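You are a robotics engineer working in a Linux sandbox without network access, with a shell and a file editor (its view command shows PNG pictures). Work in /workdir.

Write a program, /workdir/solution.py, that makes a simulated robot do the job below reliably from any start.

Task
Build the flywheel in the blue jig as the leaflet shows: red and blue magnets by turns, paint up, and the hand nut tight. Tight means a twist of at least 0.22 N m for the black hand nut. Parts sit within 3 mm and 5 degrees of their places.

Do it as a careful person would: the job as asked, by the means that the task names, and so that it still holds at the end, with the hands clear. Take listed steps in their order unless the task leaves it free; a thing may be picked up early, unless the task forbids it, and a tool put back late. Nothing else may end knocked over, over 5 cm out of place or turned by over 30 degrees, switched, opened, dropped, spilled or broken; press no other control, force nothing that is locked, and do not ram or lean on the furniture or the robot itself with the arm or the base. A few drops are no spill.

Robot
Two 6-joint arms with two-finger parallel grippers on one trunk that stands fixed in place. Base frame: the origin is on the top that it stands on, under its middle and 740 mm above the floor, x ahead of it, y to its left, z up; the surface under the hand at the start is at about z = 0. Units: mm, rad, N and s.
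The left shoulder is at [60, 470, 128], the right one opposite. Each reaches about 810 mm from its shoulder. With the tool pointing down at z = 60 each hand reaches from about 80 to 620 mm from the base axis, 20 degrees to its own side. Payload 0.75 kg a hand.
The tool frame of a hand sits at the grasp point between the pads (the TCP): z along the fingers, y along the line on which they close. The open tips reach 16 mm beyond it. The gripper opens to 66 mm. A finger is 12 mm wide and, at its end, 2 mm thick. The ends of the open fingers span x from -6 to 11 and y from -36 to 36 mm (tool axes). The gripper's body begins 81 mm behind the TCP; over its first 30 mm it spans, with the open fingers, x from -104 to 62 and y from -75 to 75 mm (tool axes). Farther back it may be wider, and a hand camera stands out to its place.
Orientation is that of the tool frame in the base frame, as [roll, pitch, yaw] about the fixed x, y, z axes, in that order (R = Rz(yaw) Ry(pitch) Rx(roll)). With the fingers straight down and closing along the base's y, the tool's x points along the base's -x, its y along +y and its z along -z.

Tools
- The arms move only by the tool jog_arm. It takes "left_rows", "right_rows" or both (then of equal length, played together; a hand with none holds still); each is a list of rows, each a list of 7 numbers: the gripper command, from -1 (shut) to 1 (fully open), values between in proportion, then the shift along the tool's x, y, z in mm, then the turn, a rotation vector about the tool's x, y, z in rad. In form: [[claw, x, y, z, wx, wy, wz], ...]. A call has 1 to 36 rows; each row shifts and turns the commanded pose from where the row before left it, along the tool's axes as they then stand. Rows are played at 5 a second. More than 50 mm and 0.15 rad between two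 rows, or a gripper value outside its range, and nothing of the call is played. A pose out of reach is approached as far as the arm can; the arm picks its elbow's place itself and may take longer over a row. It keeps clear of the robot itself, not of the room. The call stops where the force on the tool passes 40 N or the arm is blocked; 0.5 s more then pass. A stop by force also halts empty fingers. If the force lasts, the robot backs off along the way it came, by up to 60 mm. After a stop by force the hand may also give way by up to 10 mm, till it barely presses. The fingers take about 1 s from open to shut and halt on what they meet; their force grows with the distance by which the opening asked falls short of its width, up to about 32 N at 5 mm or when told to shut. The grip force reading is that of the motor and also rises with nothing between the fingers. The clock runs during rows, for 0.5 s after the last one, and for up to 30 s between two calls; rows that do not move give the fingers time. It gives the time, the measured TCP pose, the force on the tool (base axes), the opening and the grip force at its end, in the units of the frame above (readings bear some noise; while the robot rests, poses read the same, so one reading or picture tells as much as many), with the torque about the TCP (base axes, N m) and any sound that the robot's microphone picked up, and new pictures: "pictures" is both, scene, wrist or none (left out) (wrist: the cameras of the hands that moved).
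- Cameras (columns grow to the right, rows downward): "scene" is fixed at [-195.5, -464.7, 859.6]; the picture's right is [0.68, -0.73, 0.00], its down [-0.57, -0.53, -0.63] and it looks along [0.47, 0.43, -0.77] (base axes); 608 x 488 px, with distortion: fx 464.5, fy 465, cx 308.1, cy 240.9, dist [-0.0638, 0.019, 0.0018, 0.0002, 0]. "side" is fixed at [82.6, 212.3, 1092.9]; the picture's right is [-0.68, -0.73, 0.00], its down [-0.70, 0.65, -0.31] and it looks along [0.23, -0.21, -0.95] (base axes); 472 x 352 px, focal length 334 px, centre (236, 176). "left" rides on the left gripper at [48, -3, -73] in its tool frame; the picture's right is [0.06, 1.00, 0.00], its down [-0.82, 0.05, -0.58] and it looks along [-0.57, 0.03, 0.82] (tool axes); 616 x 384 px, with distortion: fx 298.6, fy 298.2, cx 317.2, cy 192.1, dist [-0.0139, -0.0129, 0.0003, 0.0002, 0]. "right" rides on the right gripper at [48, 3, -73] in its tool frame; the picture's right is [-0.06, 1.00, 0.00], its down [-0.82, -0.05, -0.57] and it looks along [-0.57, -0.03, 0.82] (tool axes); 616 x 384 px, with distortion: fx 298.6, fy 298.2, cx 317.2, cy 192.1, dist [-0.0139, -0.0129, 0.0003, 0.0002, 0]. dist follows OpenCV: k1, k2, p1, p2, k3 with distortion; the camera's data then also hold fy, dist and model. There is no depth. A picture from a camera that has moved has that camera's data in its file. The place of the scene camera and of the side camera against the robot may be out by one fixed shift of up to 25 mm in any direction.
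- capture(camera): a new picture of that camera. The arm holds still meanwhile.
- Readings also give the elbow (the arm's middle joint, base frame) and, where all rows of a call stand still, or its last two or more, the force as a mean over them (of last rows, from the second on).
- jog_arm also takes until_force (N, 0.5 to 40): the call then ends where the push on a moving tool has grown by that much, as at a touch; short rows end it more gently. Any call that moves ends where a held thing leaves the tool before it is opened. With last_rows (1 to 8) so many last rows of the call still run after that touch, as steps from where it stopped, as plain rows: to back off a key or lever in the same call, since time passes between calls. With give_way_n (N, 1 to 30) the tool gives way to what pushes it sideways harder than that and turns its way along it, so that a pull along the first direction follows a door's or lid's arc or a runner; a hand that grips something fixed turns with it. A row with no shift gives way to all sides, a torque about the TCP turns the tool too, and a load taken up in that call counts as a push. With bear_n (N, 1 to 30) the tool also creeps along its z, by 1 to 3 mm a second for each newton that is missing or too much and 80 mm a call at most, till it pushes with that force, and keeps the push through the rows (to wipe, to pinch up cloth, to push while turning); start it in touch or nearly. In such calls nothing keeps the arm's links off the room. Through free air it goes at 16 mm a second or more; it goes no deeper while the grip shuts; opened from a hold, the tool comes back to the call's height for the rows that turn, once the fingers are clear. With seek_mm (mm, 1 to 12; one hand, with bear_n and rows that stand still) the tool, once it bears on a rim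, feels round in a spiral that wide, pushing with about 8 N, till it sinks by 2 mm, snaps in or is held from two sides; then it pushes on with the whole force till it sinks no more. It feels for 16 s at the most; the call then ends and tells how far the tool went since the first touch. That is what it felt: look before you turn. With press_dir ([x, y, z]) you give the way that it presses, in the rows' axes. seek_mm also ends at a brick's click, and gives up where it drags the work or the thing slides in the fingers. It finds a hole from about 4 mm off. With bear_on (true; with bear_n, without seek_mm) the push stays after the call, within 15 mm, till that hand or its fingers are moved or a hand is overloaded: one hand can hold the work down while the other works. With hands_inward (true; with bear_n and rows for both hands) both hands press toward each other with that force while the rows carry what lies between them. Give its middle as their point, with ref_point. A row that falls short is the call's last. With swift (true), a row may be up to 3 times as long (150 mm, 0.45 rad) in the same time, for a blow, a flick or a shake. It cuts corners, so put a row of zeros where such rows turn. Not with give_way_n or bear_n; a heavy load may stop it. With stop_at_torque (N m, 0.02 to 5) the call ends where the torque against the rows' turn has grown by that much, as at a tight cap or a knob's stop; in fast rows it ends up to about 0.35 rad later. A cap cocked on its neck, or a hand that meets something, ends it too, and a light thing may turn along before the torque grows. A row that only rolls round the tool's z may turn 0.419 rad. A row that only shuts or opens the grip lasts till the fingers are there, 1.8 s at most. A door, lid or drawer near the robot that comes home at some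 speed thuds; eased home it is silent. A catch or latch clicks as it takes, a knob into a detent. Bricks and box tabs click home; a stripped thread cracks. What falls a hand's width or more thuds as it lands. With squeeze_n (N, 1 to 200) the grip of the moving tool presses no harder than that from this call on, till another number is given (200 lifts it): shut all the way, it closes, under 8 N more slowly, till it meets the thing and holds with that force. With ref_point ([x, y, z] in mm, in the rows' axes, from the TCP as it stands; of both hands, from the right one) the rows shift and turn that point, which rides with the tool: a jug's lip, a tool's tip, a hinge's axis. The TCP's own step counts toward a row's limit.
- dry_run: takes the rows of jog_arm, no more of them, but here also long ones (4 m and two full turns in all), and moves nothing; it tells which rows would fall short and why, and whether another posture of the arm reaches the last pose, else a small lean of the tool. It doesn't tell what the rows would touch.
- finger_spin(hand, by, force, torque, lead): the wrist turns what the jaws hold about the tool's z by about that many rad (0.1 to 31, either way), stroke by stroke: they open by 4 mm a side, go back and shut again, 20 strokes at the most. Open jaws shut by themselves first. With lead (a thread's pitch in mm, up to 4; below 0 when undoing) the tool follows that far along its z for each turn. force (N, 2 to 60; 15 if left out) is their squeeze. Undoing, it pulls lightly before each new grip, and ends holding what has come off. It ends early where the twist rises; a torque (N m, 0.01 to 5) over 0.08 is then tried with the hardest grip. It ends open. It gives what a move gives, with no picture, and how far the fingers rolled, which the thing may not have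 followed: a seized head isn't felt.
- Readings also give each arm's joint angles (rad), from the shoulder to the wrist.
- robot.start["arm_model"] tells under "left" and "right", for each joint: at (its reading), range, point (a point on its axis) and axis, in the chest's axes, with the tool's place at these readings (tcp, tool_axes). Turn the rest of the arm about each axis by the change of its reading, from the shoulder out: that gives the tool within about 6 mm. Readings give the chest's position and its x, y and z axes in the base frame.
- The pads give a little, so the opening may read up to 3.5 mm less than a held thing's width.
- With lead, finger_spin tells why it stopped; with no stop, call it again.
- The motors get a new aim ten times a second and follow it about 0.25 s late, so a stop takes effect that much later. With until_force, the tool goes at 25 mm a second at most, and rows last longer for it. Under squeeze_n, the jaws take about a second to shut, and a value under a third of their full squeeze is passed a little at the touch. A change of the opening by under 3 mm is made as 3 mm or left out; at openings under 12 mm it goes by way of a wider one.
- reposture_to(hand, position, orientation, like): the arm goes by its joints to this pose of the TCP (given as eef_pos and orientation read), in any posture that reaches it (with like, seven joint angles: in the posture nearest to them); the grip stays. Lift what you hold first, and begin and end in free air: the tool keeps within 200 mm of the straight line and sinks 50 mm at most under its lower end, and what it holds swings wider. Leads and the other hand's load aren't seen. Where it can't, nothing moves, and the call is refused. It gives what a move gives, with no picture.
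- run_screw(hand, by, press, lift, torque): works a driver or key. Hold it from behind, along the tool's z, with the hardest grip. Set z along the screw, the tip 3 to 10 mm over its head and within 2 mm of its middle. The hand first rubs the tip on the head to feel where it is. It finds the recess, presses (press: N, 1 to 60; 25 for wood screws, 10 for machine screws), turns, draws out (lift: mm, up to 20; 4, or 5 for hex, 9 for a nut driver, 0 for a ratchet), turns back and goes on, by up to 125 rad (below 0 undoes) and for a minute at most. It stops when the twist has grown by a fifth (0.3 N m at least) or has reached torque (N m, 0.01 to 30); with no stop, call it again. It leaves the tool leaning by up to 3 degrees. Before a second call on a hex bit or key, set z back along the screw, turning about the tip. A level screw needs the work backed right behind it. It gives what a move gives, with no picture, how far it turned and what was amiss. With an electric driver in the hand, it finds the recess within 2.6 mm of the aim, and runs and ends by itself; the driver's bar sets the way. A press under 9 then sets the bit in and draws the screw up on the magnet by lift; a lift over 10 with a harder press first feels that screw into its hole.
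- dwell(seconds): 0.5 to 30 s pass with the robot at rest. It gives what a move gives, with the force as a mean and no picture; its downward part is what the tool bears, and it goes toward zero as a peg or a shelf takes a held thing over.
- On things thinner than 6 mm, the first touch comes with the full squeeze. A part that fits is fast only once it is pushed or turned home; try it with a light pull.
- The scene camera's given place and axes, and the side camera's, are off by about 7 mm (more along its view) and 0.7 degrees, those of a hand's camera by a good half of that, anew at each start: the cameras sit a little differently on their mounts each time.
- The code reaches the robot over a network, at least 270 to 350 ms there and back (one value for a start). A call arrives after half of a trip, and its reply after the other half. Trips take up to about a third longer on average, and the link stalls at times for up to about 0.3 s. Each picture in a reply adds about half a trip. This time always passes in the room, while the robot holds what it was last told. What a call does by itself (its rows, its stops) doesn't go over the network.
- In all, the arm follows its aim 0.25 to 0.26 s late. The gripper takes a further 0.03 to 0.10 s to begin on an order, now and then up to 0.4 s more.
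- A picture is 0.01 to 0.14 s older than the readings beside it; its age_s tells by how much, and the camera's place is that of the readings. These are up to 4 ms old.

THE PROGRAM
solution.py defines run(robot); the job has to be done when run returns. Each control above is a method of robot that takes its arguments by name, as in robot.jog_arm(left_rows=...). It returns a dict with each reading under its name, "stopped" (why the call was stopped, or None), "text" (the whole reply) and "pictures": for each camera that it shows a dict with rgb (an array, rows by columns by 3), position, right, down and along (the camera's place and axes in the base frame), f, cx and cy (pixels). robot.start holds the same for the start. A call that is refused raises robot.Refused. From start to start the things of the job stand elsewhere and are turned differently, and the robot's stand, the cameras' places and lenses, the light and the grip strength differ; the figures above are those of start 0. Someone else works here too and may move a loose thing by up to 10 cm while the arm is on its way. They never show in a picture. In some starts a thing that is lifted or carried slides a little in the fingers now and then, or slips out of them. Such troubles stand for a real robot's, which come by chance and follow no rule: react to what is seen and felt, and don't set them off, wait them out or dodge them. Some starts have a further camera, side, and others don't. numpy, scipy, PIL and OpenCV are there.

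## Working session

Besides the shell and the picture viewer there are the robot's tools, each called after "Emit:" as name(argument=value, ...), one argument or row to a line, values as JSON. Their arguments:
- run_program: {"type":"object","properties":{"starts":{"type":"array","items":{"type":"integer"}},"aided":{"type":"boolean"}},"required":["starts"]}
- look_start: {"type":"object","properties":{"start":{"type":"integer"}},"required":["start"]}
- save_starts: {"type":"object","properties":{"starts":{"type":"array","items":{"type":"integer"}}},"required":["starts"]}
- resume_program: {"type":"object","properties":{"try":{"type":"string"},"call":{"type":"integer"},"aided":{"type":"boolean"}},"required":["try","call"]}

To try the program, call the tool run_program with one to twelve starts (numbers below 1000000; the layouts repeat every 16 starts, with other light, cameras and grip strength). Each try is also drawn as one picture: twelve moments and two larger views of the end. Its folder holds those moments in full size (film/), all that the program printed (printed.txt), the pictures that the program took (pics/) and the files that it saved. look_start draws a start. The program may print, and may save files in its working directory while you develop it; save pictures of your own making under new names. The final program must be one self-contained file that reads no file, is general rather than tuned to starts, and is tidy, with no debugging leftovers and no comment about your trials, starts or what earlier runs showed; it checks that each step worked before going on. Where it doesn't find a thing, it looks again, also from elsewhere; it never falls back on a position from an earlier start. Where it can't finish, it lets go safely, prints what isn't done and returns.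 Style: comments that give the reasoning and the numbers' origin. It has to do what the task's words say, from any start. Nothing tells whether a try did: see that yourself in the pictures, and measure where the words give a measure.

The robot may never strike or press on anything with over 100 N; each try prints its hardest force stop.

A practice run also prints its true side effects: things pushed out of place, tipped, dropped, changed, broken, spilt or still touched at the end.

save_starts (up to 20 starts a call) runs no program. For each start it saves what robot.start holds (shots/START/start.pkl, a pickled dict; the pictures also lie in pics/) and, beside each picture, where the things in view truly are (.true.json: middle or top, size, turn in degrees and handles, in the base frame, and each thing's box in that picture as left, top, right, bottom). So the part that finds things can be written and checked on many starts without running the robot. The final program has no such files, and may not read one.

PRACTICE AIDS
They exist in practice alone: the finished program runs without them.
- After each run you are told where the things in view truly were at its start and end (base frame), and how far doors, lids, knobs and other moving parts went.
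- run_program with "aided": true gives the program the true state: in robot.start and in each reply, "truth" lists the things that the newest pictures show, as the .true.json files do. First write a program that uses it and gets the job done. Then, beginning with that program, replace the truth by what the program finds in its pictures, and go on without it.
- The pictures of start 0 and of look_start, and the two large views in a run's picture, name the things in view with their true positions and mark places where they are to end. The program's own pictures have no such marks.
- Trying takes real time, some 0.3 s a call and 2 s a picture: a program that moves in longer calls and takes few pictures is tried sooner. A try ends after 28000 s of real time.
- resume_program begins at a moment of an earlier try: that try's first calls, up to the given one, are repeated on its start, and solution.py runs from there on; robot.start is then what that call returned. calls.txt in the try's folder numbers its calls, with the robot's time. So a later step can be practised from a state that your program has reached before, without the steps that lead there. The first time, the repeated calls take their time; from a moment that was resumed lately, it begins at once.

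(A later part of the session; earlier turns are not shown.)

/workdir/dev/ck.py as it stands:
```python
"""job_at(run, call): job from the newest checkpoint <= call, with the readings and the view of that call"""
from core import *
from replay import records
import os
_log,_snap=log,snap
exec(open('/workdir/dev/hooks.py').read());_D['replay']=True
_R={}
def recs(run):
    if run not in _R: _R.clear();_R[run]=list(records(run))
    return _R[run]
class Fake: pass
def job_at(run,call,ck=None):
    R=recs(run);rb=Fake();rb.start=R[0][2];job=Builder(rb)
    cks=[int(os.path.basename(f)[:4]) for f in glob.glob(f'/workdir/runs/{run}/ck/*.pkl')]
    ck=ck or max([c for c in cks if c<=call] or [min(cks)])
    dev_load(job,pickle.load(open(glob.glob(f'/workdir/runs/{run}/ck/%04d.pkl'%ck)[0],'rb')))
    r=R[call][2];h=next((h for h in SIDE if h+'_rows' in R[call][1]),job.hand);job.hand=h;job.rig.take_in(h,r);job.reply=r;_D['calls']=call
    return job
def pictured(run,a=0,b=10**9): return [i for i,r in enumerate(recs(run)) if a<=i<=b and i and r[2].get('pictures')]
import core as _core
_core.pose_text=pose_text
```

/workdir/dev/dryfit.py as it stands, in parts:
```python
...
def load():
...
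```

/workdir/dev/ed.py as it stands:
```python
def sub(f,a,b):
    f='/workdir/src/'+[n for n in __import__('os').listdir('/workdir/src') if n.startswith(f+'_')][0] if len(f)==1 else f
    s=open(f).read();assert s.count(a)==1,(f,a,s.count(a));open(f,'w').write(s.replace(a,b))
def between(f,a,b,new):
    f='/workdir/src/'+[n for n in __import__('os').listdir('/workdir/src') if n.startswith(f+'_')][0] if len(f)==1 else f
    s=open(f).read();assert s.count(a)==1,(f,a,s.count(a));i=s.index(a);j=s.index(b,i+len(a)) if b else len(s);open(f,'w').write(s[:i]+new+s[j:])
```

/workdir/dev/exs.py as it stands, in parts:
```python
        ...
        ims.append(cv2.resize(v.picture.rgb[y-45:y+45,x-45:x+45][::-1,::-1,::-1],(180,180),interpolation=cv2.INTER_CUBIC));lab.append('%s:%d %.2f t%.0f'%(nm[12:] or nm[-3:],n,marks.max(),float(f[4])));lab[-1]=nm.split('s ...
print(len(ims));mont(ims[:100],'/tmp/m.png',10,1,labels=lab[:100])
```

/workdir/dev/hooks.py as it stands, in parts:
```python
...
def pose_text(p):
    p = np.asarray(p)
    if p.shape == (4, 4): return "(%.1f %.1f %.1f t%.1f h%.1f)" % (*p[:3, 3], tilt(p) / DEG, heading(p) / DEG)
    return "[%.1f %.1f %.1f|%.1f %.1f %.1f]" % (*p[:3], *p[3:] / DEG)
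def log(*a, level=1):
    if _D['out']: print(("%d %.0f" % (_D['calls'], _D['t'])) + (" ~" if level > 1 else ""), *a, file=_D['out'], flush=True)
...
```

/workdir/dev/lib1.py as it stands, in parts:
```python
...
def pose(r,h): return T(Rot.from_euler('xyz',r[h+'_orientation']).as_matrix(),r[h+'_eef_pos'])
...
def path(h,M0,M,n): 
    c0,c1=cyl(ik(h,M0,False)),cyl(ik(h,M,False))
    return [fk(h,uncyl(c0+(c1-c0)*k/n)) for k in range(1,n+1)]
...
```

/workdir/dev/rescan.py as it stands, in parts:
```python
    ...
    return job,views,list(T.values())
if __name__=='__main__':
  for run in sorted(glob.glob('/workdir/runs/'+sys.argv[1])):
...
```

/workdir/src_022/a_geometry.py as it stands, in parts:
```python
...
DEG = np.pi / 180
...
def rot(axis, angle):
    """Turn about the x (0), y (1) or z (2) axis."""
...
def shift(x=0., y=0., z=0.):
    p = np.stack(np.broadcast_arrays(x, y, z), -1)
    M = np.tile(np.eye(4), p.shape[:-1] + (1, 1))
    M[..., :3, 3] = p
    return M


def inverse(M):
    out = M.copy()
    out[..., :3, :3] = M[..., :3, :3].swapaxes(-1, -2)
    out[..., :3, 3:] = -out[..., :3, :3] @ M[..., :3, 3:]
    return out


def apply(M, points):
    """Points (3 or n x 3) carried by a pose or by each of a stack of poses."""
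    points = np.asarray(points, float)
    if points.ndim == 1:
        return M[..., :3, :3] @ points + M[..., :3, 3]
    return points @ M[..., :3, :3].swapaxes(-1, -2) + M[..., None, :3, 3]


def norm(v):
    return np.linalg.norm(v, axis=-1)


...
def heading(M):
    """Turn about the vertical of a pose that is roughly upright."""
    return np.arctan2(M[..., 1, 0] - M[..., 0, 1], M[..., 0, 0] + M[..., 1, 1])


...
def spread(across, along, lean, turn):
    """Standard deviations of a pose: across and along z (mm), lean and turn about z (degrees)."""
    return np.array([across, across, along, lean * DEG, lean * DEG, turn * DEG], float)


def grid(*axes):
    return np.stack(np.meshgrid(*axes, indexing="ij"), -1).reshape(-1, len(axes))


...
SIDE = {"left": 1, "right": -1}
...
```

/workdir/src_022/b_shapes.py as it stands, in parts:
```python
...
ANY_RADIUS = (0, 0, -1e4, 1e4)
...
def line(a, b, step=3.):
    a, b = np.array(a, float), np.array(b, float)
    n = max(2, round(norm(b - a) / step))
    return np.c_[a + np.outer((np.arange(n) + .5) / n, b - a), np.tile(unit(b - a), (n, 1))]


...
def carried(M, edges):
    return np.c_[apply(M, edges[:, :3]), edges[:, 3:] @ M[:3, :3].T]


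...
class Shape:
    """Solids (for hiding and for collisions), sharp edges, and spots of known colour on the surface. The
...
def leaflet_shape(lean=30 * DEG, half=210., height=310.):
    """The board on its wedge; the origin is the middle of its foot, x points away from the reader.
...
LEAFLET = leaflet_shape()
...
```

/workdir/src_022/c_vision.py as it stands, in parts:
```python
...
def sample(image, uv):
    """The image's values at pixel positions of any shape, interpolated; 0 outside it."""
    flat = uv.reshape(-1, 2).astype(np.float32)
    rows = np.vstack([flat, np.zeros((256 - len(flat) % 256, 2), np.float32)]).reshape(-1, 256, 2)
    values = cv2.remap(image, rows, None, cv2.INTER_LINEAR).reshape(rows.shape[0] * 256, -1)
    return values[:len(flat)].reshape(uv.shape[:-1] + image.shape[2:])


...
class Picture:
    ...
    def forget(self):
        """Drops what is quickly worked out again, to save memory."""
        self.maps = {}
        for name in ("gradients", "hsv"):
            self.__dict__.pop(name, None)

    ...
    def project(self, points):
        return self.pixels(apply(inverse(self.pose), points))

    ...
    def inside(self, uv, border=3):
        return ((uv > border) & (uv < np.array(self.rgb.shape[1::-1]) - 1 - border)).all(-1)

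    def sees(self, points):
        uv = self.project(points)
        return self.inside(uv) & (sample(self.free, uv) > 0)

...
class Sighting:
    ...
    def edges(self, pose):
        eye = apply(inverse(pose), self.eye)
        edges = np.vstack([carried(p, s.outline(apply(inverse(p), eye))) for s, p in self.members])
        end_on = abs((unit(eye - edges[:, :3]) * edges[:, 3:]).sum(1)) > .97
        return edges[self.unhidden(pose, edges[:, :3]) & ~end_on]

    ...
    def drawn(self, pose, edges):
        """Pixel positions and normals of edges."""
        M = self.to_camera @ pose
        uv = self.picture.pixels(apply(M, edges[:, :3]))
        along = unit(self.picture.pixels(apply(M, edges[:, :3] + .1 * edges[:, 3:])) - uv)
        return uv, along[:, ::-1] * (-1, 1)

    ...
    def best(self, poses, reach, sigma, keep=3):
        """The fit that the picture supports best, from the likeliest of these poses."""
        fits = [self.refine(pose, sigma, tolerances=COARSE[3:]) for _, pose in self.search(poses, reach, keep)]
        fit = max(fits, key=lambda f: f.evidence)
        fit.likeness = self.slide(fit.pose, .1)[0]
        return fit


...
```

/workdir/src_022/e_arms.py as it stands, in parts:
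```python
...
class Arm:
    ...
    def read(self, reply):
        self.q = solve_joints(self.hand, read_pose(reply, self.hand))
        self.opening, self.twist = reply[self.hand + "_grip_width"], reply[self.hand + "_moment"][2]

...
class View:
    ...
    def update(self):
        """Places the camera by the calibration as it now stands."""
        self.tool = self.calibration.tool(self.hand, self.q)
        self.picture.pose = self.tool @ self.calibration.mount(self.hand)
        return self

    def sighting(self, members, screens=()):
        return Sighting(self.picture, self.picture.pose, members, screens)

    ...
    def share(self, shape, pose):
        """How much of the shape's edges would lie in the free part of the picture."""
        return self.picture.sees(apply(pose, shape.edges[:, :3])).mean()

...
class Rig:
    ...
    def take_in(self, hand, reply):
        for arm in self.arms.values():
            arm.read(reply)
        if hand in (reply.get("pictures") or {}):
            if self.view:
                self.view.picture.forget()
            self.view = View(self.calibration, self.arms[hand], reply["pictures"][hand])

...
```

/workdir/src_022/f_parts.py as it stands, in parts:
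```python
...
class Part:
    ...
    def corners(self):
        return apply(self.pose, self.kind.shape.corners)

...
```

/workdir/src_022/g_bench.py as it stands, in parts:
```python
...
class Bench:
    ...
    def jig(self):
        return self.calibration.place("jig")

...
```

```bash
cd /workdir; grep -n -B3 -A8 "^LEAFLET" src/b_shapes.py; cd dev; cat > /tmp/t.py <<'E'
from ck import *
ims=[]
for run,calls in (('022_start112',(142,144,145)),('022_start118',(205,208,211))):
  for c in calls:
    job=job_at(run,c);v=job.rig.view.update();s=v.sighting(LEAFLET);p=job.bench.leaflet
    im=v.picture.rgb[...,::-1].copy();uv=s.drawn(p,s.edges(p))[0]
    for u in uv[v.picture.inside(uv)]: cv2.circle(im,(int(u[0]),int(u[1])),2,(255,0,255),-1)
    ims.append(im)
cv2.imwrite('/tmp/m.png',np.vstack([np.hstack(ims[:3]),np.hstack(ims[3:])]))
E
cp /tmp/t.py t.py; python3 t.py; python3 - <<E
import json,glob
for t in json.load(open(glob.glob('/workdir/shots/0/pics/*scene*.true.json')[0])) if glob.glob('/workdir/shots/0/pics/*scene*.true.json') else []:
    pass
import subprocess;print(subprocess.getoutput("grep -l -i leaflet /workdir/shots/*/pics/*.true.json /workdir/shots/*/*.true.json| head -3"))
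E
```

```text
249-    return shape
250-
251-
252:LEAFLET = leaflet_shape()
253-
254-# Fingers, in the tool frame: where the pads end, and how the faces slope back from there.
255-TIP, PAD_NEAR, PAD_FAR, TIP_THICKNESS = 14.6, 9.1, -.9, 1.63
256-NEAR_SLOPE, FAR_SLOPE, OUTER_SLOPE, INNER_SLOPE = .197, .36, .457, .1
257-PAD_MIDDLE = (PAD_NEAR + PAD_FAR) / 2
258-FULL_OPENING = 66.
259-
260-
grep: /workdir/shots/*/*.true.json: No such file or directory
```

View /tmp/m.png

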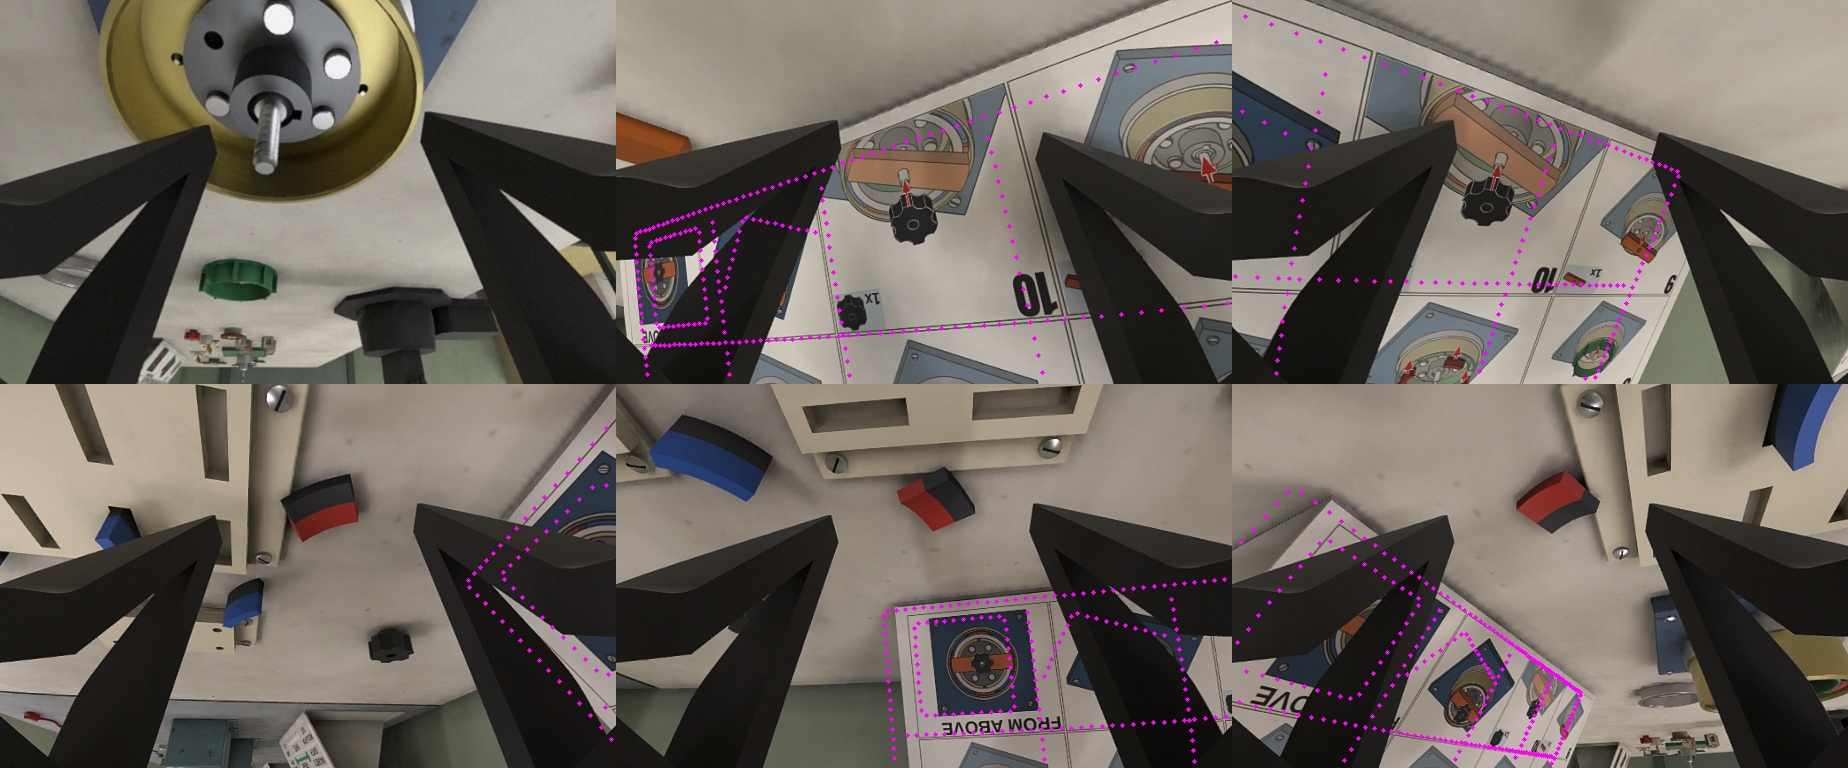

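```bash
cd /workdir; sed -n 232,252p src/b_shapes.py; cd dev; cat > t.py <<'E'
from ck import *
# rectify all survey views that show the leaflet onto the modelled plane
run=sys.argv[1];job=job_at(run,60);R=recs(run);p=job.bench.leaflet
print(pose_text(p),pose_text(job.bench.jig()))
ims=[]
for c in pictured(run,1,30):
    r=R[c][2];h=next(iter(r['pictures']))
    if h not in SIDE: continue
    job.rig.take_in(h,r);v=job.rig.view.update();sh=v.share(LEAFLET,p)
    if sh>.45:
        s=v.sighting(LEAFLET);im=v.picture.rgb[...,::-1].copy();uv=s.drawn(p,s.edges(p))[0]
        for u in uv[v.picture.inside(uv)]: cv2.circle(im,(int(u[0]),int(u[1])),1,(255,0,255),-1)
        im=im[::-1,::-1].copy();cv2.putText(im,'%d %s'%(c,h),(5,20),0,.6,(0,255,255),2);ims.append(im);print(c,h,sh)
ims=(ims+[ims[0]*0]*4)[:4]
cv2.imwrite('/tmp/m.png',cv2.resize(np.vstack([np.hstack(ims[:2]),np.hstack(ims[2:])]),None,fx=1.4,fy=1.4))
E
python3 t.py 022_start112
```

```text
def leaflet_shape(lean=30 * DEG, half=210., height=310.):
    """The board on its wedge; the origin is the middle of its foot, x points away from the reader.
    Its marks are the frame, the panels' lines and the dark blue jigs in the last two panels."""
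    board = rot(1, lean)

    def strokes(*corners):
        return carried(board, np.vstack([line((0, *a), (0, *b), 7) for a, b in zip(corners, corners[1:])]))

    edges = [strokes((half, 185), (half, 0), (-half, 0), (-half, 185)), strokes((-5.4, 36), (-68.7, 13.4), (-96.5, 60)),
             strokes((-118, 11.4), (-186.7, 11.4), (-186.7, 80), (-118, 80), (-118, 11.4))]
    edges += [strokes((y, 7), (y, 181)) for y in (-101, 0, 101)] + [strokes((-202, z), (202, z)) for z in (94, 181)]
    blue = np.vstack([grid([0], [-124, -181], [18, 31, 60, 74]), [(0, -20, 37), (0, -64, 22), (0, -78, 41), (0, -88, 57)]])
    wedge = [(0, 0, -1, 0), (0, 0, 1, height * np.cos(lean)), (1, 0, 0, 190), (0, 1, 0, half), (0, -1, 0, half),
             (-np.cos(lean), 0, np.sin(lean), 0)]
    shape = Shape([(wedge, ANY_RADIUS)], edges, spots={"blue": apply(board, blue)})
    shape.corners = np.vstack([apply(board, grid([0], [-half, half], [0, height])), grid([190], [-half, half], [0])])
    return shape


LEAFLET = leaflet_shape()
(568.6 -7.4 1.4 t0.5 h-1.6) (324.2 7.2 0.0 t0.0 h-0.2)
5 right 0.703601108033241
7 right 0.6509695290858726
8 right 0.6509695290858726
22 left 0.6204986149584487
23 left 0.6204986149584487
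```

View /tmp/m.png

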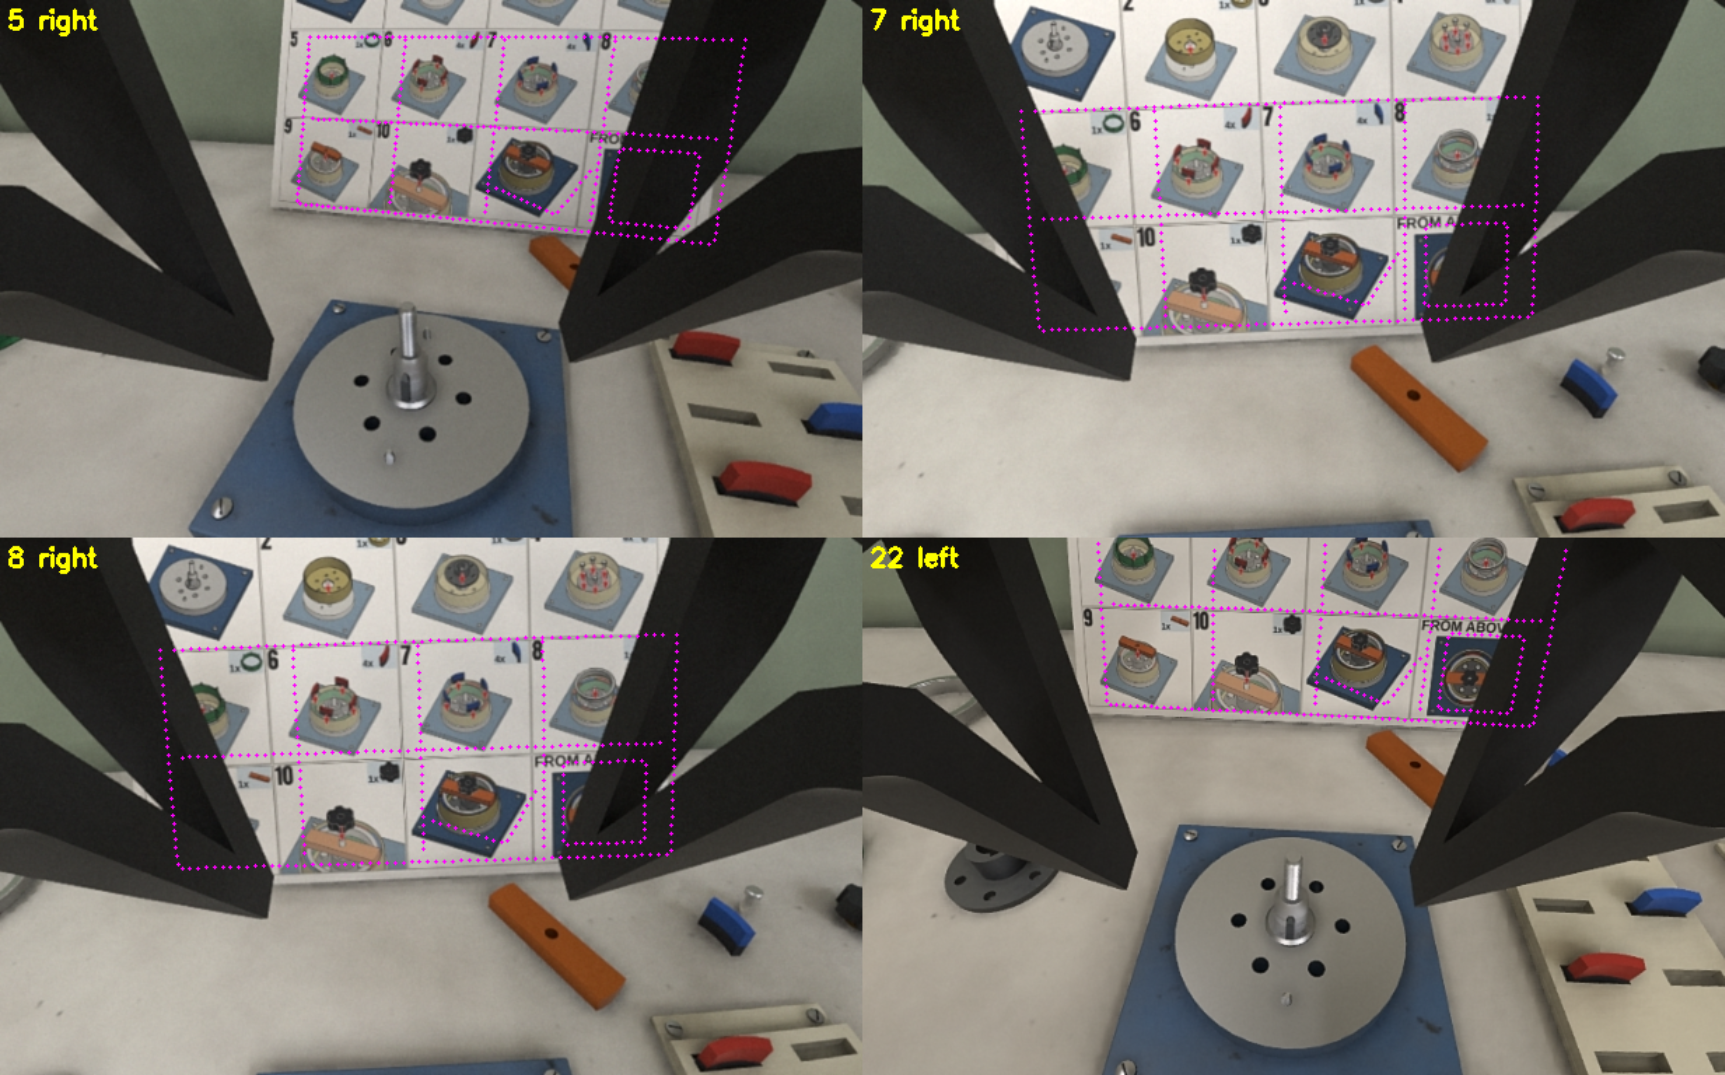

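```bash
cd /workdir/dev; export OMP_NUM_THREADS=1; cat > leaf.py <<'E'
from ck import *
from scipy.optimize import minimize
def views_of(run,extra=()):
    job=job_at(run,60);R=recs(run);p=job.bench.leaflet;V=[]
    for c in pictured(run,1,30)+list(extra):
        r=R[c][2];h=next(iter(r['pictures']))
        if h not in SIDE: continue
        job.rig.take_in(h,r);v=job.rig.view.update()
        if v.share(LEAFLET,p)>.25: V.append(v)
    return job,V
Y,Z=np.meshgrid(np.arange(260,-261,-1.),np.arange(300,-31,-1.))
def rect(v,x0,y0,yaw,lean,step=1):
    P=shift(x0,y0,0)@rot(2,yaw*DEG)@rot(1,lean*DEG)
    pts=apply(P,np.stack([0*Y,Y,Z],-1)[::step,::step].reshape(-1,3));uv=v.picture.project(pts)
    ok=v.picture.sees(pts)&(apply(inverse(v.picture.pose),pts)[:,2]>30)
    return sample(v.picture.rgb,uv).reshape(Y[::step,::step].shape+(3,)),ok.reshape(Y[::step,::step].shape)
if __name__=='__main__':
    run=sys.argv[1];job,V=views_of(run);p=job.bench.leaflet;y0=p[1,3]
    inner=((abs(Y)<190)&(Z>15)&(Z<200))[::2,::2]
    def cost(a,sig):
        I=[]
        for v in V:
            im,ok=rect(v,a[0],y0,a[1],a[2],2);g=np.log(im.mean(-1)+20).astype(np.float32);okf=ok.astype(np.float32)
            g=cv2.GaussianBlur(g*okf,(0,0),sig)/(cv2.GaussianBlur(okf,(0,0),sig)+1e-3)-cv2.GaussianBlur(g*okf,(0,0),4*sig)/(cv2.GaussianBlur(okf,(0,0),4*sig)+1e-3)
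            I.append((g,(cv2.erode(ok.astype(np.uint8),np.ones((7,7)))>0)&inner))
        n=d=0
        for i in range(len(I)):
            for j in range(i):
                m=I[i][1]&I[j][1];n+=(I[i][0]*I[j][0])[m].sum();d+=((I[i][0]**2+I[j][0]**2)/2)[m].sum()
        return -n/d
    a=np.array([p[0,3]-10,heading(p)/DEG,30.])
    for sig in (3,1):
        r=minimize(cost,a,args=(sig,),method='Nelder-Mead',options=dict(initial_simplex=np.vstack([a,a+np.diag([8,2,3])*sig/3]),xatol=.2,fatol=1e-3));a=r.x
    print(run,len(V),'old',pose_text(p),'new',a,r.fun)
    ims=[rect(v,a[0],y0,a[1],a[2]) for v in V];w=[ok*1./norm(v.picture.pose[:3,3]-p[:3,3])**3 for (im,ok),v in zip(ims,V)]
    im=(sum(i[0]*k[...,None] for i,k in zip(ims,w))/(sum(w)[...,None]+1e-20)).astype(np.uint8)[...,::-1]
    im=cv2.resize(im,None,fx=3,fy=3)
    for y in range(-250,251,50): cv2.putText(im,str(y),((260-y)*3-10,980),0,.5,(255,0,255),1);cv2.line(im,((260-y)*3+1,900),((260-y)*3+1,965),(255,0,255),1)
    for z in range(0,301,50): cv2.putText(im,str(z),(0,(300-z)*3),0,.5,(255,0,255),1);cv2.line(im,(30,(300-z)*3+1),(150,(300-z)*3+1),(255,0,255),1)
    cv2.imwrite('/tmp/m.png',im)
E
for r in 022_start118 022_start127 022_start119 022_start112; do python3 leaf.py $r; done
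```

```text
022_start118 8 old (535.4 -220.8 2.0 t0.9 h5.0) new [517.75   5.57  30.91] -0.9541028738021851
022_start127 9 old (501.5 54.5 3.1 t0.8 h-4.6) new [467.21  -3.54  32.04] -0.9788540601730347
022_start119 7 old (493.6 78.5 4.2 t0.6 h-0.3) new [497.88   0.66  29.93] -0.9717792868614197
022_start112 7 old (568.6 -7.4 1.4 t0.5 h-1.6) new [540.04  -0.39  25.94] -0.9650652408599854
```

View /tmp/m.png

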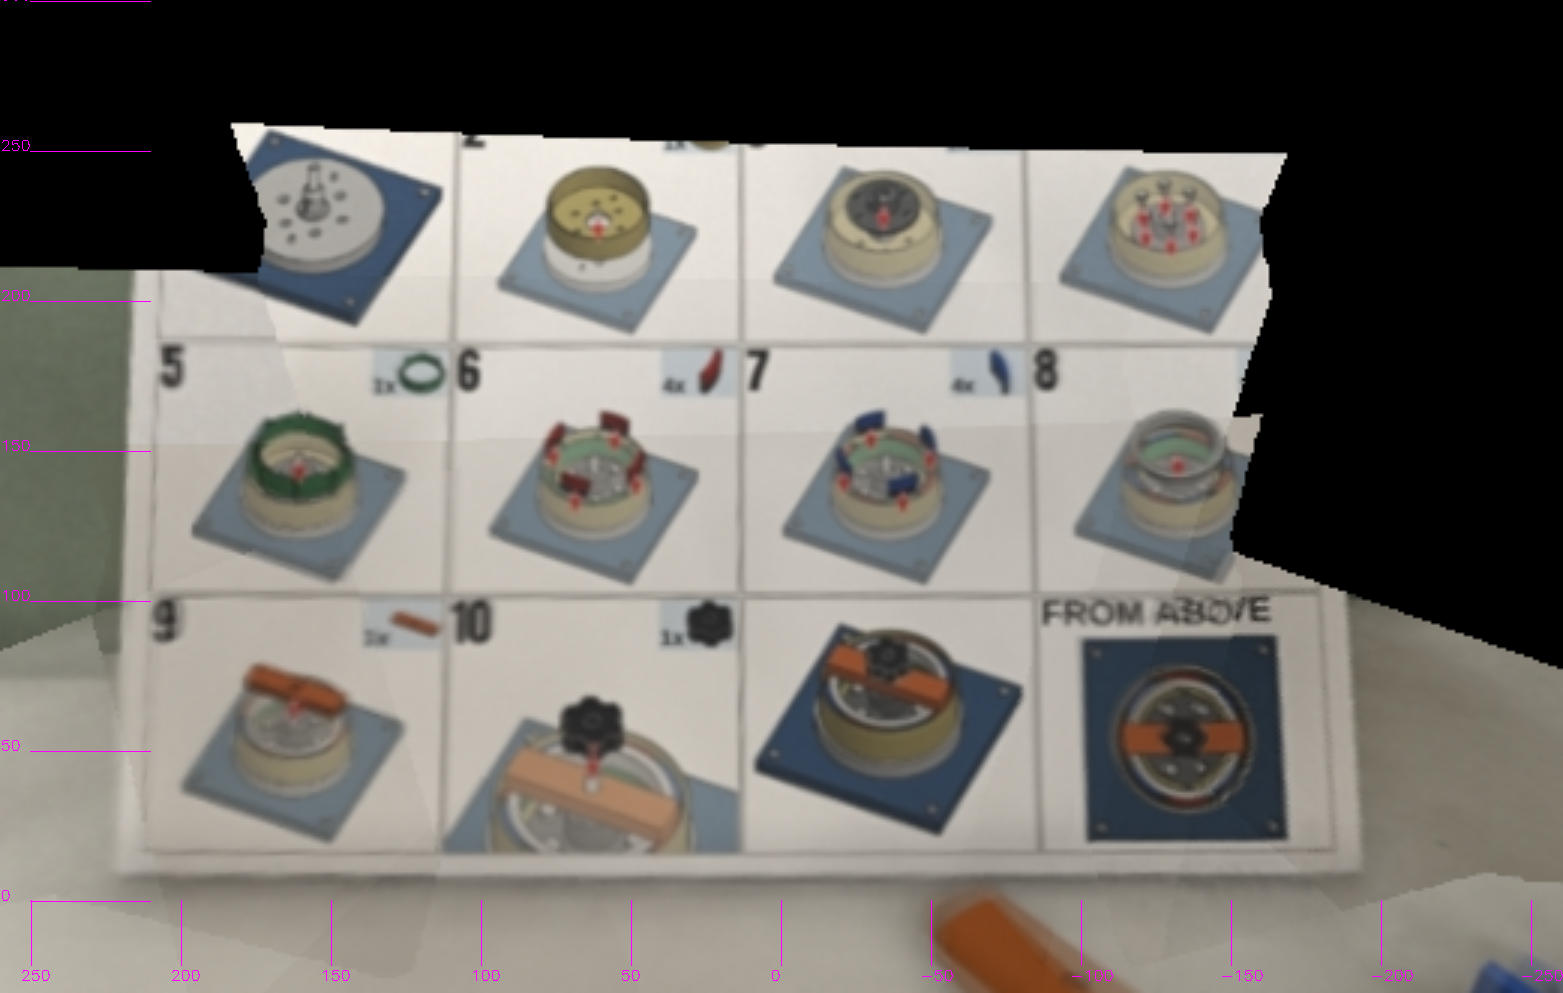

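```bash
cd /workdir/dev; export OMP_NUM_THREADS=1; python3 - <<E
s=open('leaf.py').read()
s=s.replace("job,V=views_of(run);","job,V=views_of(run,[int(x) for x in sys.argv[2:]]);").replace("if v.share(LEAFLET,p)>.25:","if v.share(LEAFLET,p)>.25 or c in extra:").replace("for sig in (3,1):","for sig in (5,2.5,1):")
open('leaf.py','w').write(s)
E
python3 leaf.py 022_start118 205 208 211 293 296;python3 leaf.py 022_start112 144 145 149 150 152 153 158 159 163 164
```

```text
022_start118 13 old (535.4 -220.8 2.0 t0.9 h5.0) new [517.03   6.22  30.81] -0.9422088861465454
022_start112 17 old (568.6 -7.4 1.4 t0.5 h-1.6) new [554.45   0.91  28.75] -0.6019640564918518
```

View /tmp/m.png

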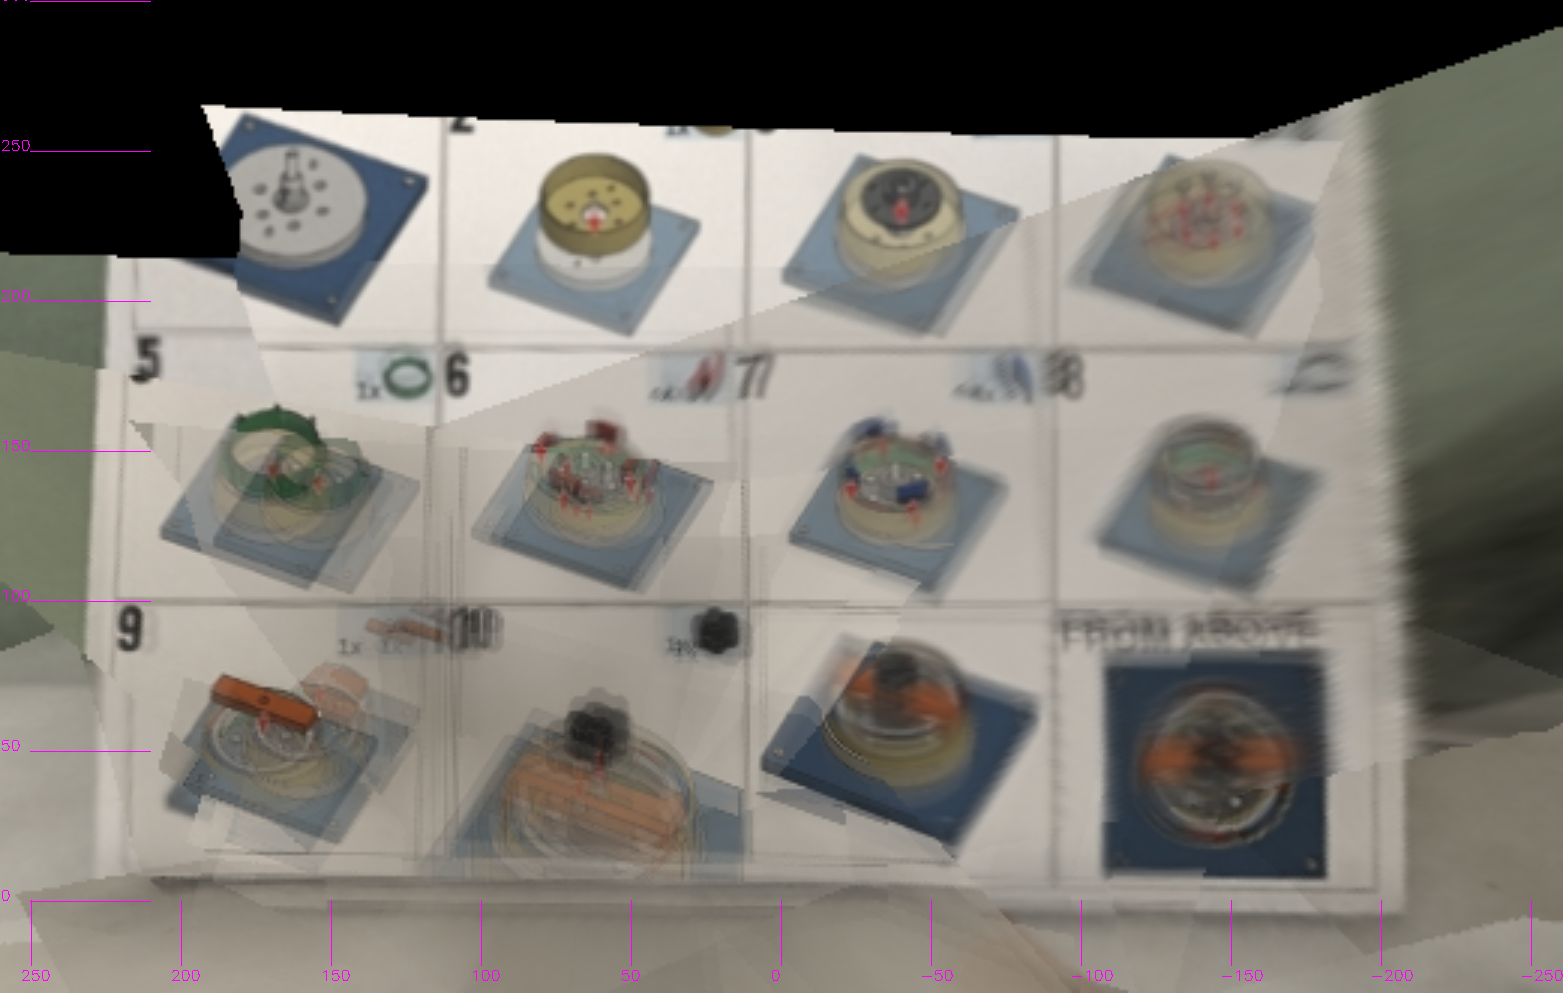

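```bash
cd /workdir/dev; export OMP_NUM_THREADS=1; python3 leaf.py 022_start118 205 208 211 293 296; python3 -c "
import cv2;im=cv2.imread('/tmp/m.png');cv2.imwrite('/tmp/m.png',cv2.resize(im,None,fx=2/3,fy=2/3,interpolation=cv2.INTER_AREA))"
```

```text
022_start118 13 old (535.4 -220.8 2.0 t0.9 h5.0) new [517.03   6.22  30.81] -0.9422088861465454
```

View /tmp/m.png

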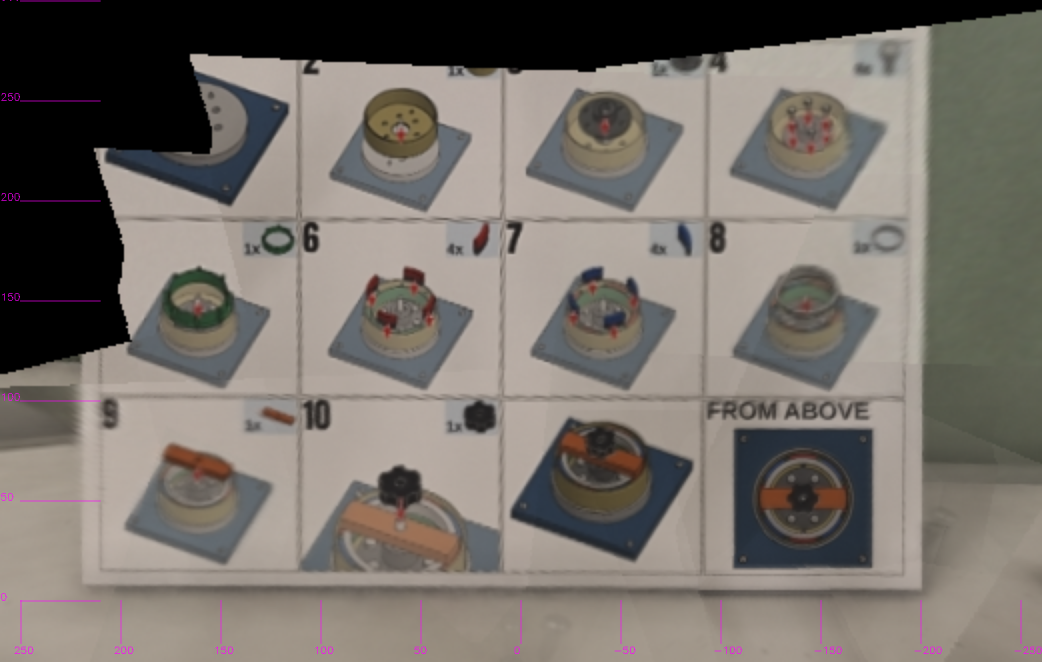

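```bash
cd /workdir/dev; export OMP_NUM_THREADS=1; python3 - <<'E'
from ed import *
between('b','def leaflet_shape','LEAFLET = leaflet_shape()','''def leaflet_shape(lean=30 * DEG, half=210., height=310., margin=6.):
    """The board on its wedge, with a margin in front; the origin is the middle of its foot, x points away
    from the reader. Its marks are the frame, the panels' lines and the dark blue jigs in the last two panels."""
    board = rot(1, lean)

    def strokes(*corners):
        return carried(board, np.vstack([line((0, *a), (0, *b), 7) for a, b in zip(corners, corners[1:])]))

    edges = [strokes((half, 190), (half, 4), (-half, 4), (-half, 190)), strokes((-4.5, 41), (-66.5, 18), (-95, 64)),
             strokes((-116, 14), (-185, 14), (-185, 83.5), (-116, 83.5), (-116, 14))]
    edges += [strokes((y, 12), (y, 188)) for y in (-101, 0, 101)] + [strokes((-202, z), (202, z)) for z in (100, 188)]
    blue = np.vstack([grid([0], [-122, -179], [21, 34, 63, 77]), [(0, -19, 42), (0, -62, 27), (0, -76, 46), (0, -86, 62)]])
    wedge = [(0, 0, -1, 0), (0, 0, 1, height * np.cos(lean)), (1, 0, 0, 190), (0, 1, 0, half), (0, -1, 0, half),
             (-np.cos(lean), 0, np.sin(lean), 0)]
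    shape = Shape([(wedge, ANY_RADIUS)], edges, spots={"blue": apply(board, blue)})
    shape.corners = np.vstack([apply(board, grid([0], [-half, half], [0, height])), grid([190], [-half, half], [0])])
    return shape


''')
E
grep -n "LEAFLET = " ../src/b_shapes.py; grep -n -A4 "^def spread" ../src/*.py; cat > t.py <<'E'
from ck import *
import leaf
for run in sorted((os.path.basename(r) for r in glob.glob('/workdir/runs/0[12][82]_*') if '012' not in r),key=lambda r:int(r.split('start')[1])%16):
    job,V=leaf.views_of(run);b=job.bench;out=[]
    for v in V:
        if v.share(LEAFLET,b.leaflet)<.35: continue
        s=v.sighting(LEAFLET);poses=[b.leaflet@shift(z=z)@rot(2,a*DEG) for z,a in grid([-10,0,10],[-3,0,3])]
        fit=s.best(poses,35,spread(20,10,1,3),keep=2);p=inverse(b.jig())@fit.pose
        out.append((fit.mark,p[0,3]-p[2,3]*.577,p[1,3],p[2,3],heading(p)/DEG,np.arctan2(p[0,2],p[2,2])/DEG,fit.support));v.picture.forget()
    out=np.array(sorted(out,reverse=True));print(run[:3],int(run.split('start')[1])%16,len(out),'old %.0f %.0f'%tuple((inverse(b.jig())@b.leaflet)[:2,3]),'best',out[0].round(1),'marks',out[:4,0].round(2),'x',out[:4,1].round(0),flush=True)
E
python3 t.py
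```

```text
252:LEAFLET = leaflet_shape()
../src/a_geometry.py:96:def spread(across, along, lean, turn):
../src/a_geometry.py-97-    """Standard deviations of a pose: across and along z (mm), lean and turn about z (degrees)."""
../src/a_geometry.py-98-    return np.array([across, across, along, lean * DEG, lean * DEG, turn * DEG], float)
../src/a_geometry.py-99-
../src/a_geometry.py-100-
018 0 8 old 244 -12 best [  0.6 217.7  -0.    3.8   0.3  -0.7   0.9] marks [0.64 0.57 0.51 0.5 ] x [218. 219. 221. 222.]
022 0 5 old 244 -14 best [  0.5 220.2  -1.6   0.6   0.   -0.3   0.8] marks [0.53 0.53 0.5  0.49] x [220. 220. 222. 222.]
018 1 7 old 214 -63 best [  0.6 202.3 -57.2   3.2   0.9   0.    0.8] marks [0.62 0.61 0.52 0.49] x [202. 202. 201. 200.]
022 1 6 old 217 -62 best [  0.5 201.3 -59.3   3.2   1.8  -0.4   0.9] marks [0.55 0.52 0.52 0.4 ] x [201. 202. 201. 202.]
022 2 6 old 232 -7 best [  0.6 220.1  -6.1   2.3   1.7  -0.9   0.8] marks [0.57 0.56 0.47 0.47] x [220. 220. 219. 218.]
018 2 6 old 232 -8 best [  0.6 220.   -6.4   1.9   1.7  -0.5   0.9] marks [0.61 0.6  0.49 0.48] x [220. 219. 217. 219.]
018 3 6 old 234 57 best [  0.7 220.7  56.    3.1   0.4  -0.4   0.9] marks [0.65 0.63 0.6  0.59] x [221. 221. 221. 221.]
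022 3 5 old 236 58 best [  0.6 220.8  56.3   3.2   0.5  -0.6   0.9] marks [0.64 0.62 0.59 0.57] x [221. 221. 221. 220.]
018 4 7 old 214 -13 best [  0.5 205.8 -14.2   3.   -6.1  -1.3   0.7] marks [0.45 0.45 0.45 0.39] x [206. 206. 200. 206.]
022 4 6 old 220 -14 best [  0.5 209.5 -17.2   2.2  -4.   -0.7   0.9] marks [0.55 0.51 0.45 0.4 ] x [210. 210. 209. 203.]
018 5 7 old 207 -0 best [  0.5 206.6 -14.    2.4   0.7  -1.3   0.8] marks [0.52 0.48 0.46 0.44] x [207. 206. 207. 205.]
022 5 6 old 205 1 best [  0.5 206.2 -14.2   2.   -0.1  -0.4   0.9] marks [0.54 0.52 0.48 0.41] x [206. 206. 205. 205.]
022 6 5 old 209 -31 best [  0.6 192.1 -21.9   2.3   6.2  -0.4   0.9] marks [0.6  0.59 0.59 0.44] x [192. 192. 192. 191.]
018 6 6 old 210 -31 best [  0.7 193.  -22.7   1.8   6.1  -0.2   0.9] marks [0.68 0.66 0.63 0.57] x [193. 193. 192. 192.]
022 7 7 old 219 21 best [  0.6 223.9   7.6   2.1   2.2  -1.1   0.8] marks [0.57 0.55 0.47 0.45] x [224. 224. 222. 215.]
018 7 6 old 228 18 best [  0.6 223.4  10.    2.6   1.3   0.2   0.9] marks [0.58 0.52 0.51 0.41] x [223. 223. 223. 222.]
018 8 6 old 220 7 best [  0.7 220.2  -2.2   2.2   0.2  -0.3   0.9] marks [0.66 0.54 0.47 0.4 ] x [220. 225. 220. 219.]
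022 9 7 old 226 -13 best [  0.5 212.1  -0.5   3.2  -4.7   0.4   0.7] marks [0.49 0.48 0.47 0.44] x [212. 212. 214. 214.]
022 13 6 old 236 2 best [  0.6 226.3   6.3   3.   -1.    0.    0.8] marks [0.56 0.53 0.47 0.42] x [226. 226. 221. 225.]
018 13 5 old 240 1 best [  0.5 219.9   6.9   4.9  -3.5  -0.3   0.8] marks [0.49 0.49 0.48 0.48] x [220. 228. 220. 228.]
022 14 8 old 208 -31 best [  0.5 195.2 -30.1   2.1  -2.5  -0.2   0.9] marks [0.55 0.48 0.41 0.4 ] x [195. 189. 205. 204.]
018 14 8 old 213 -36 best [  0.5 194.5 -29.8   2.8  -2.6  -0.5   0.9] marks [0.54 0.51 0.49 0.49] x [194. 195. 193. 195.]
022 15 8 old 233 -7 best [  0.6 202.5   3.4   2.2  -2.9  -0.8   0.9] marks [0.61 0.52 0.49 0.49] x [202. 208. 209. 210.]
018 15 5 old 222 -3 best [  0.4 199.1   6.    3.2  -4.6  -1.7   0.7] marks [0.42 0.42 0.37 0.36] x [199. 199. 201. 197.]
```

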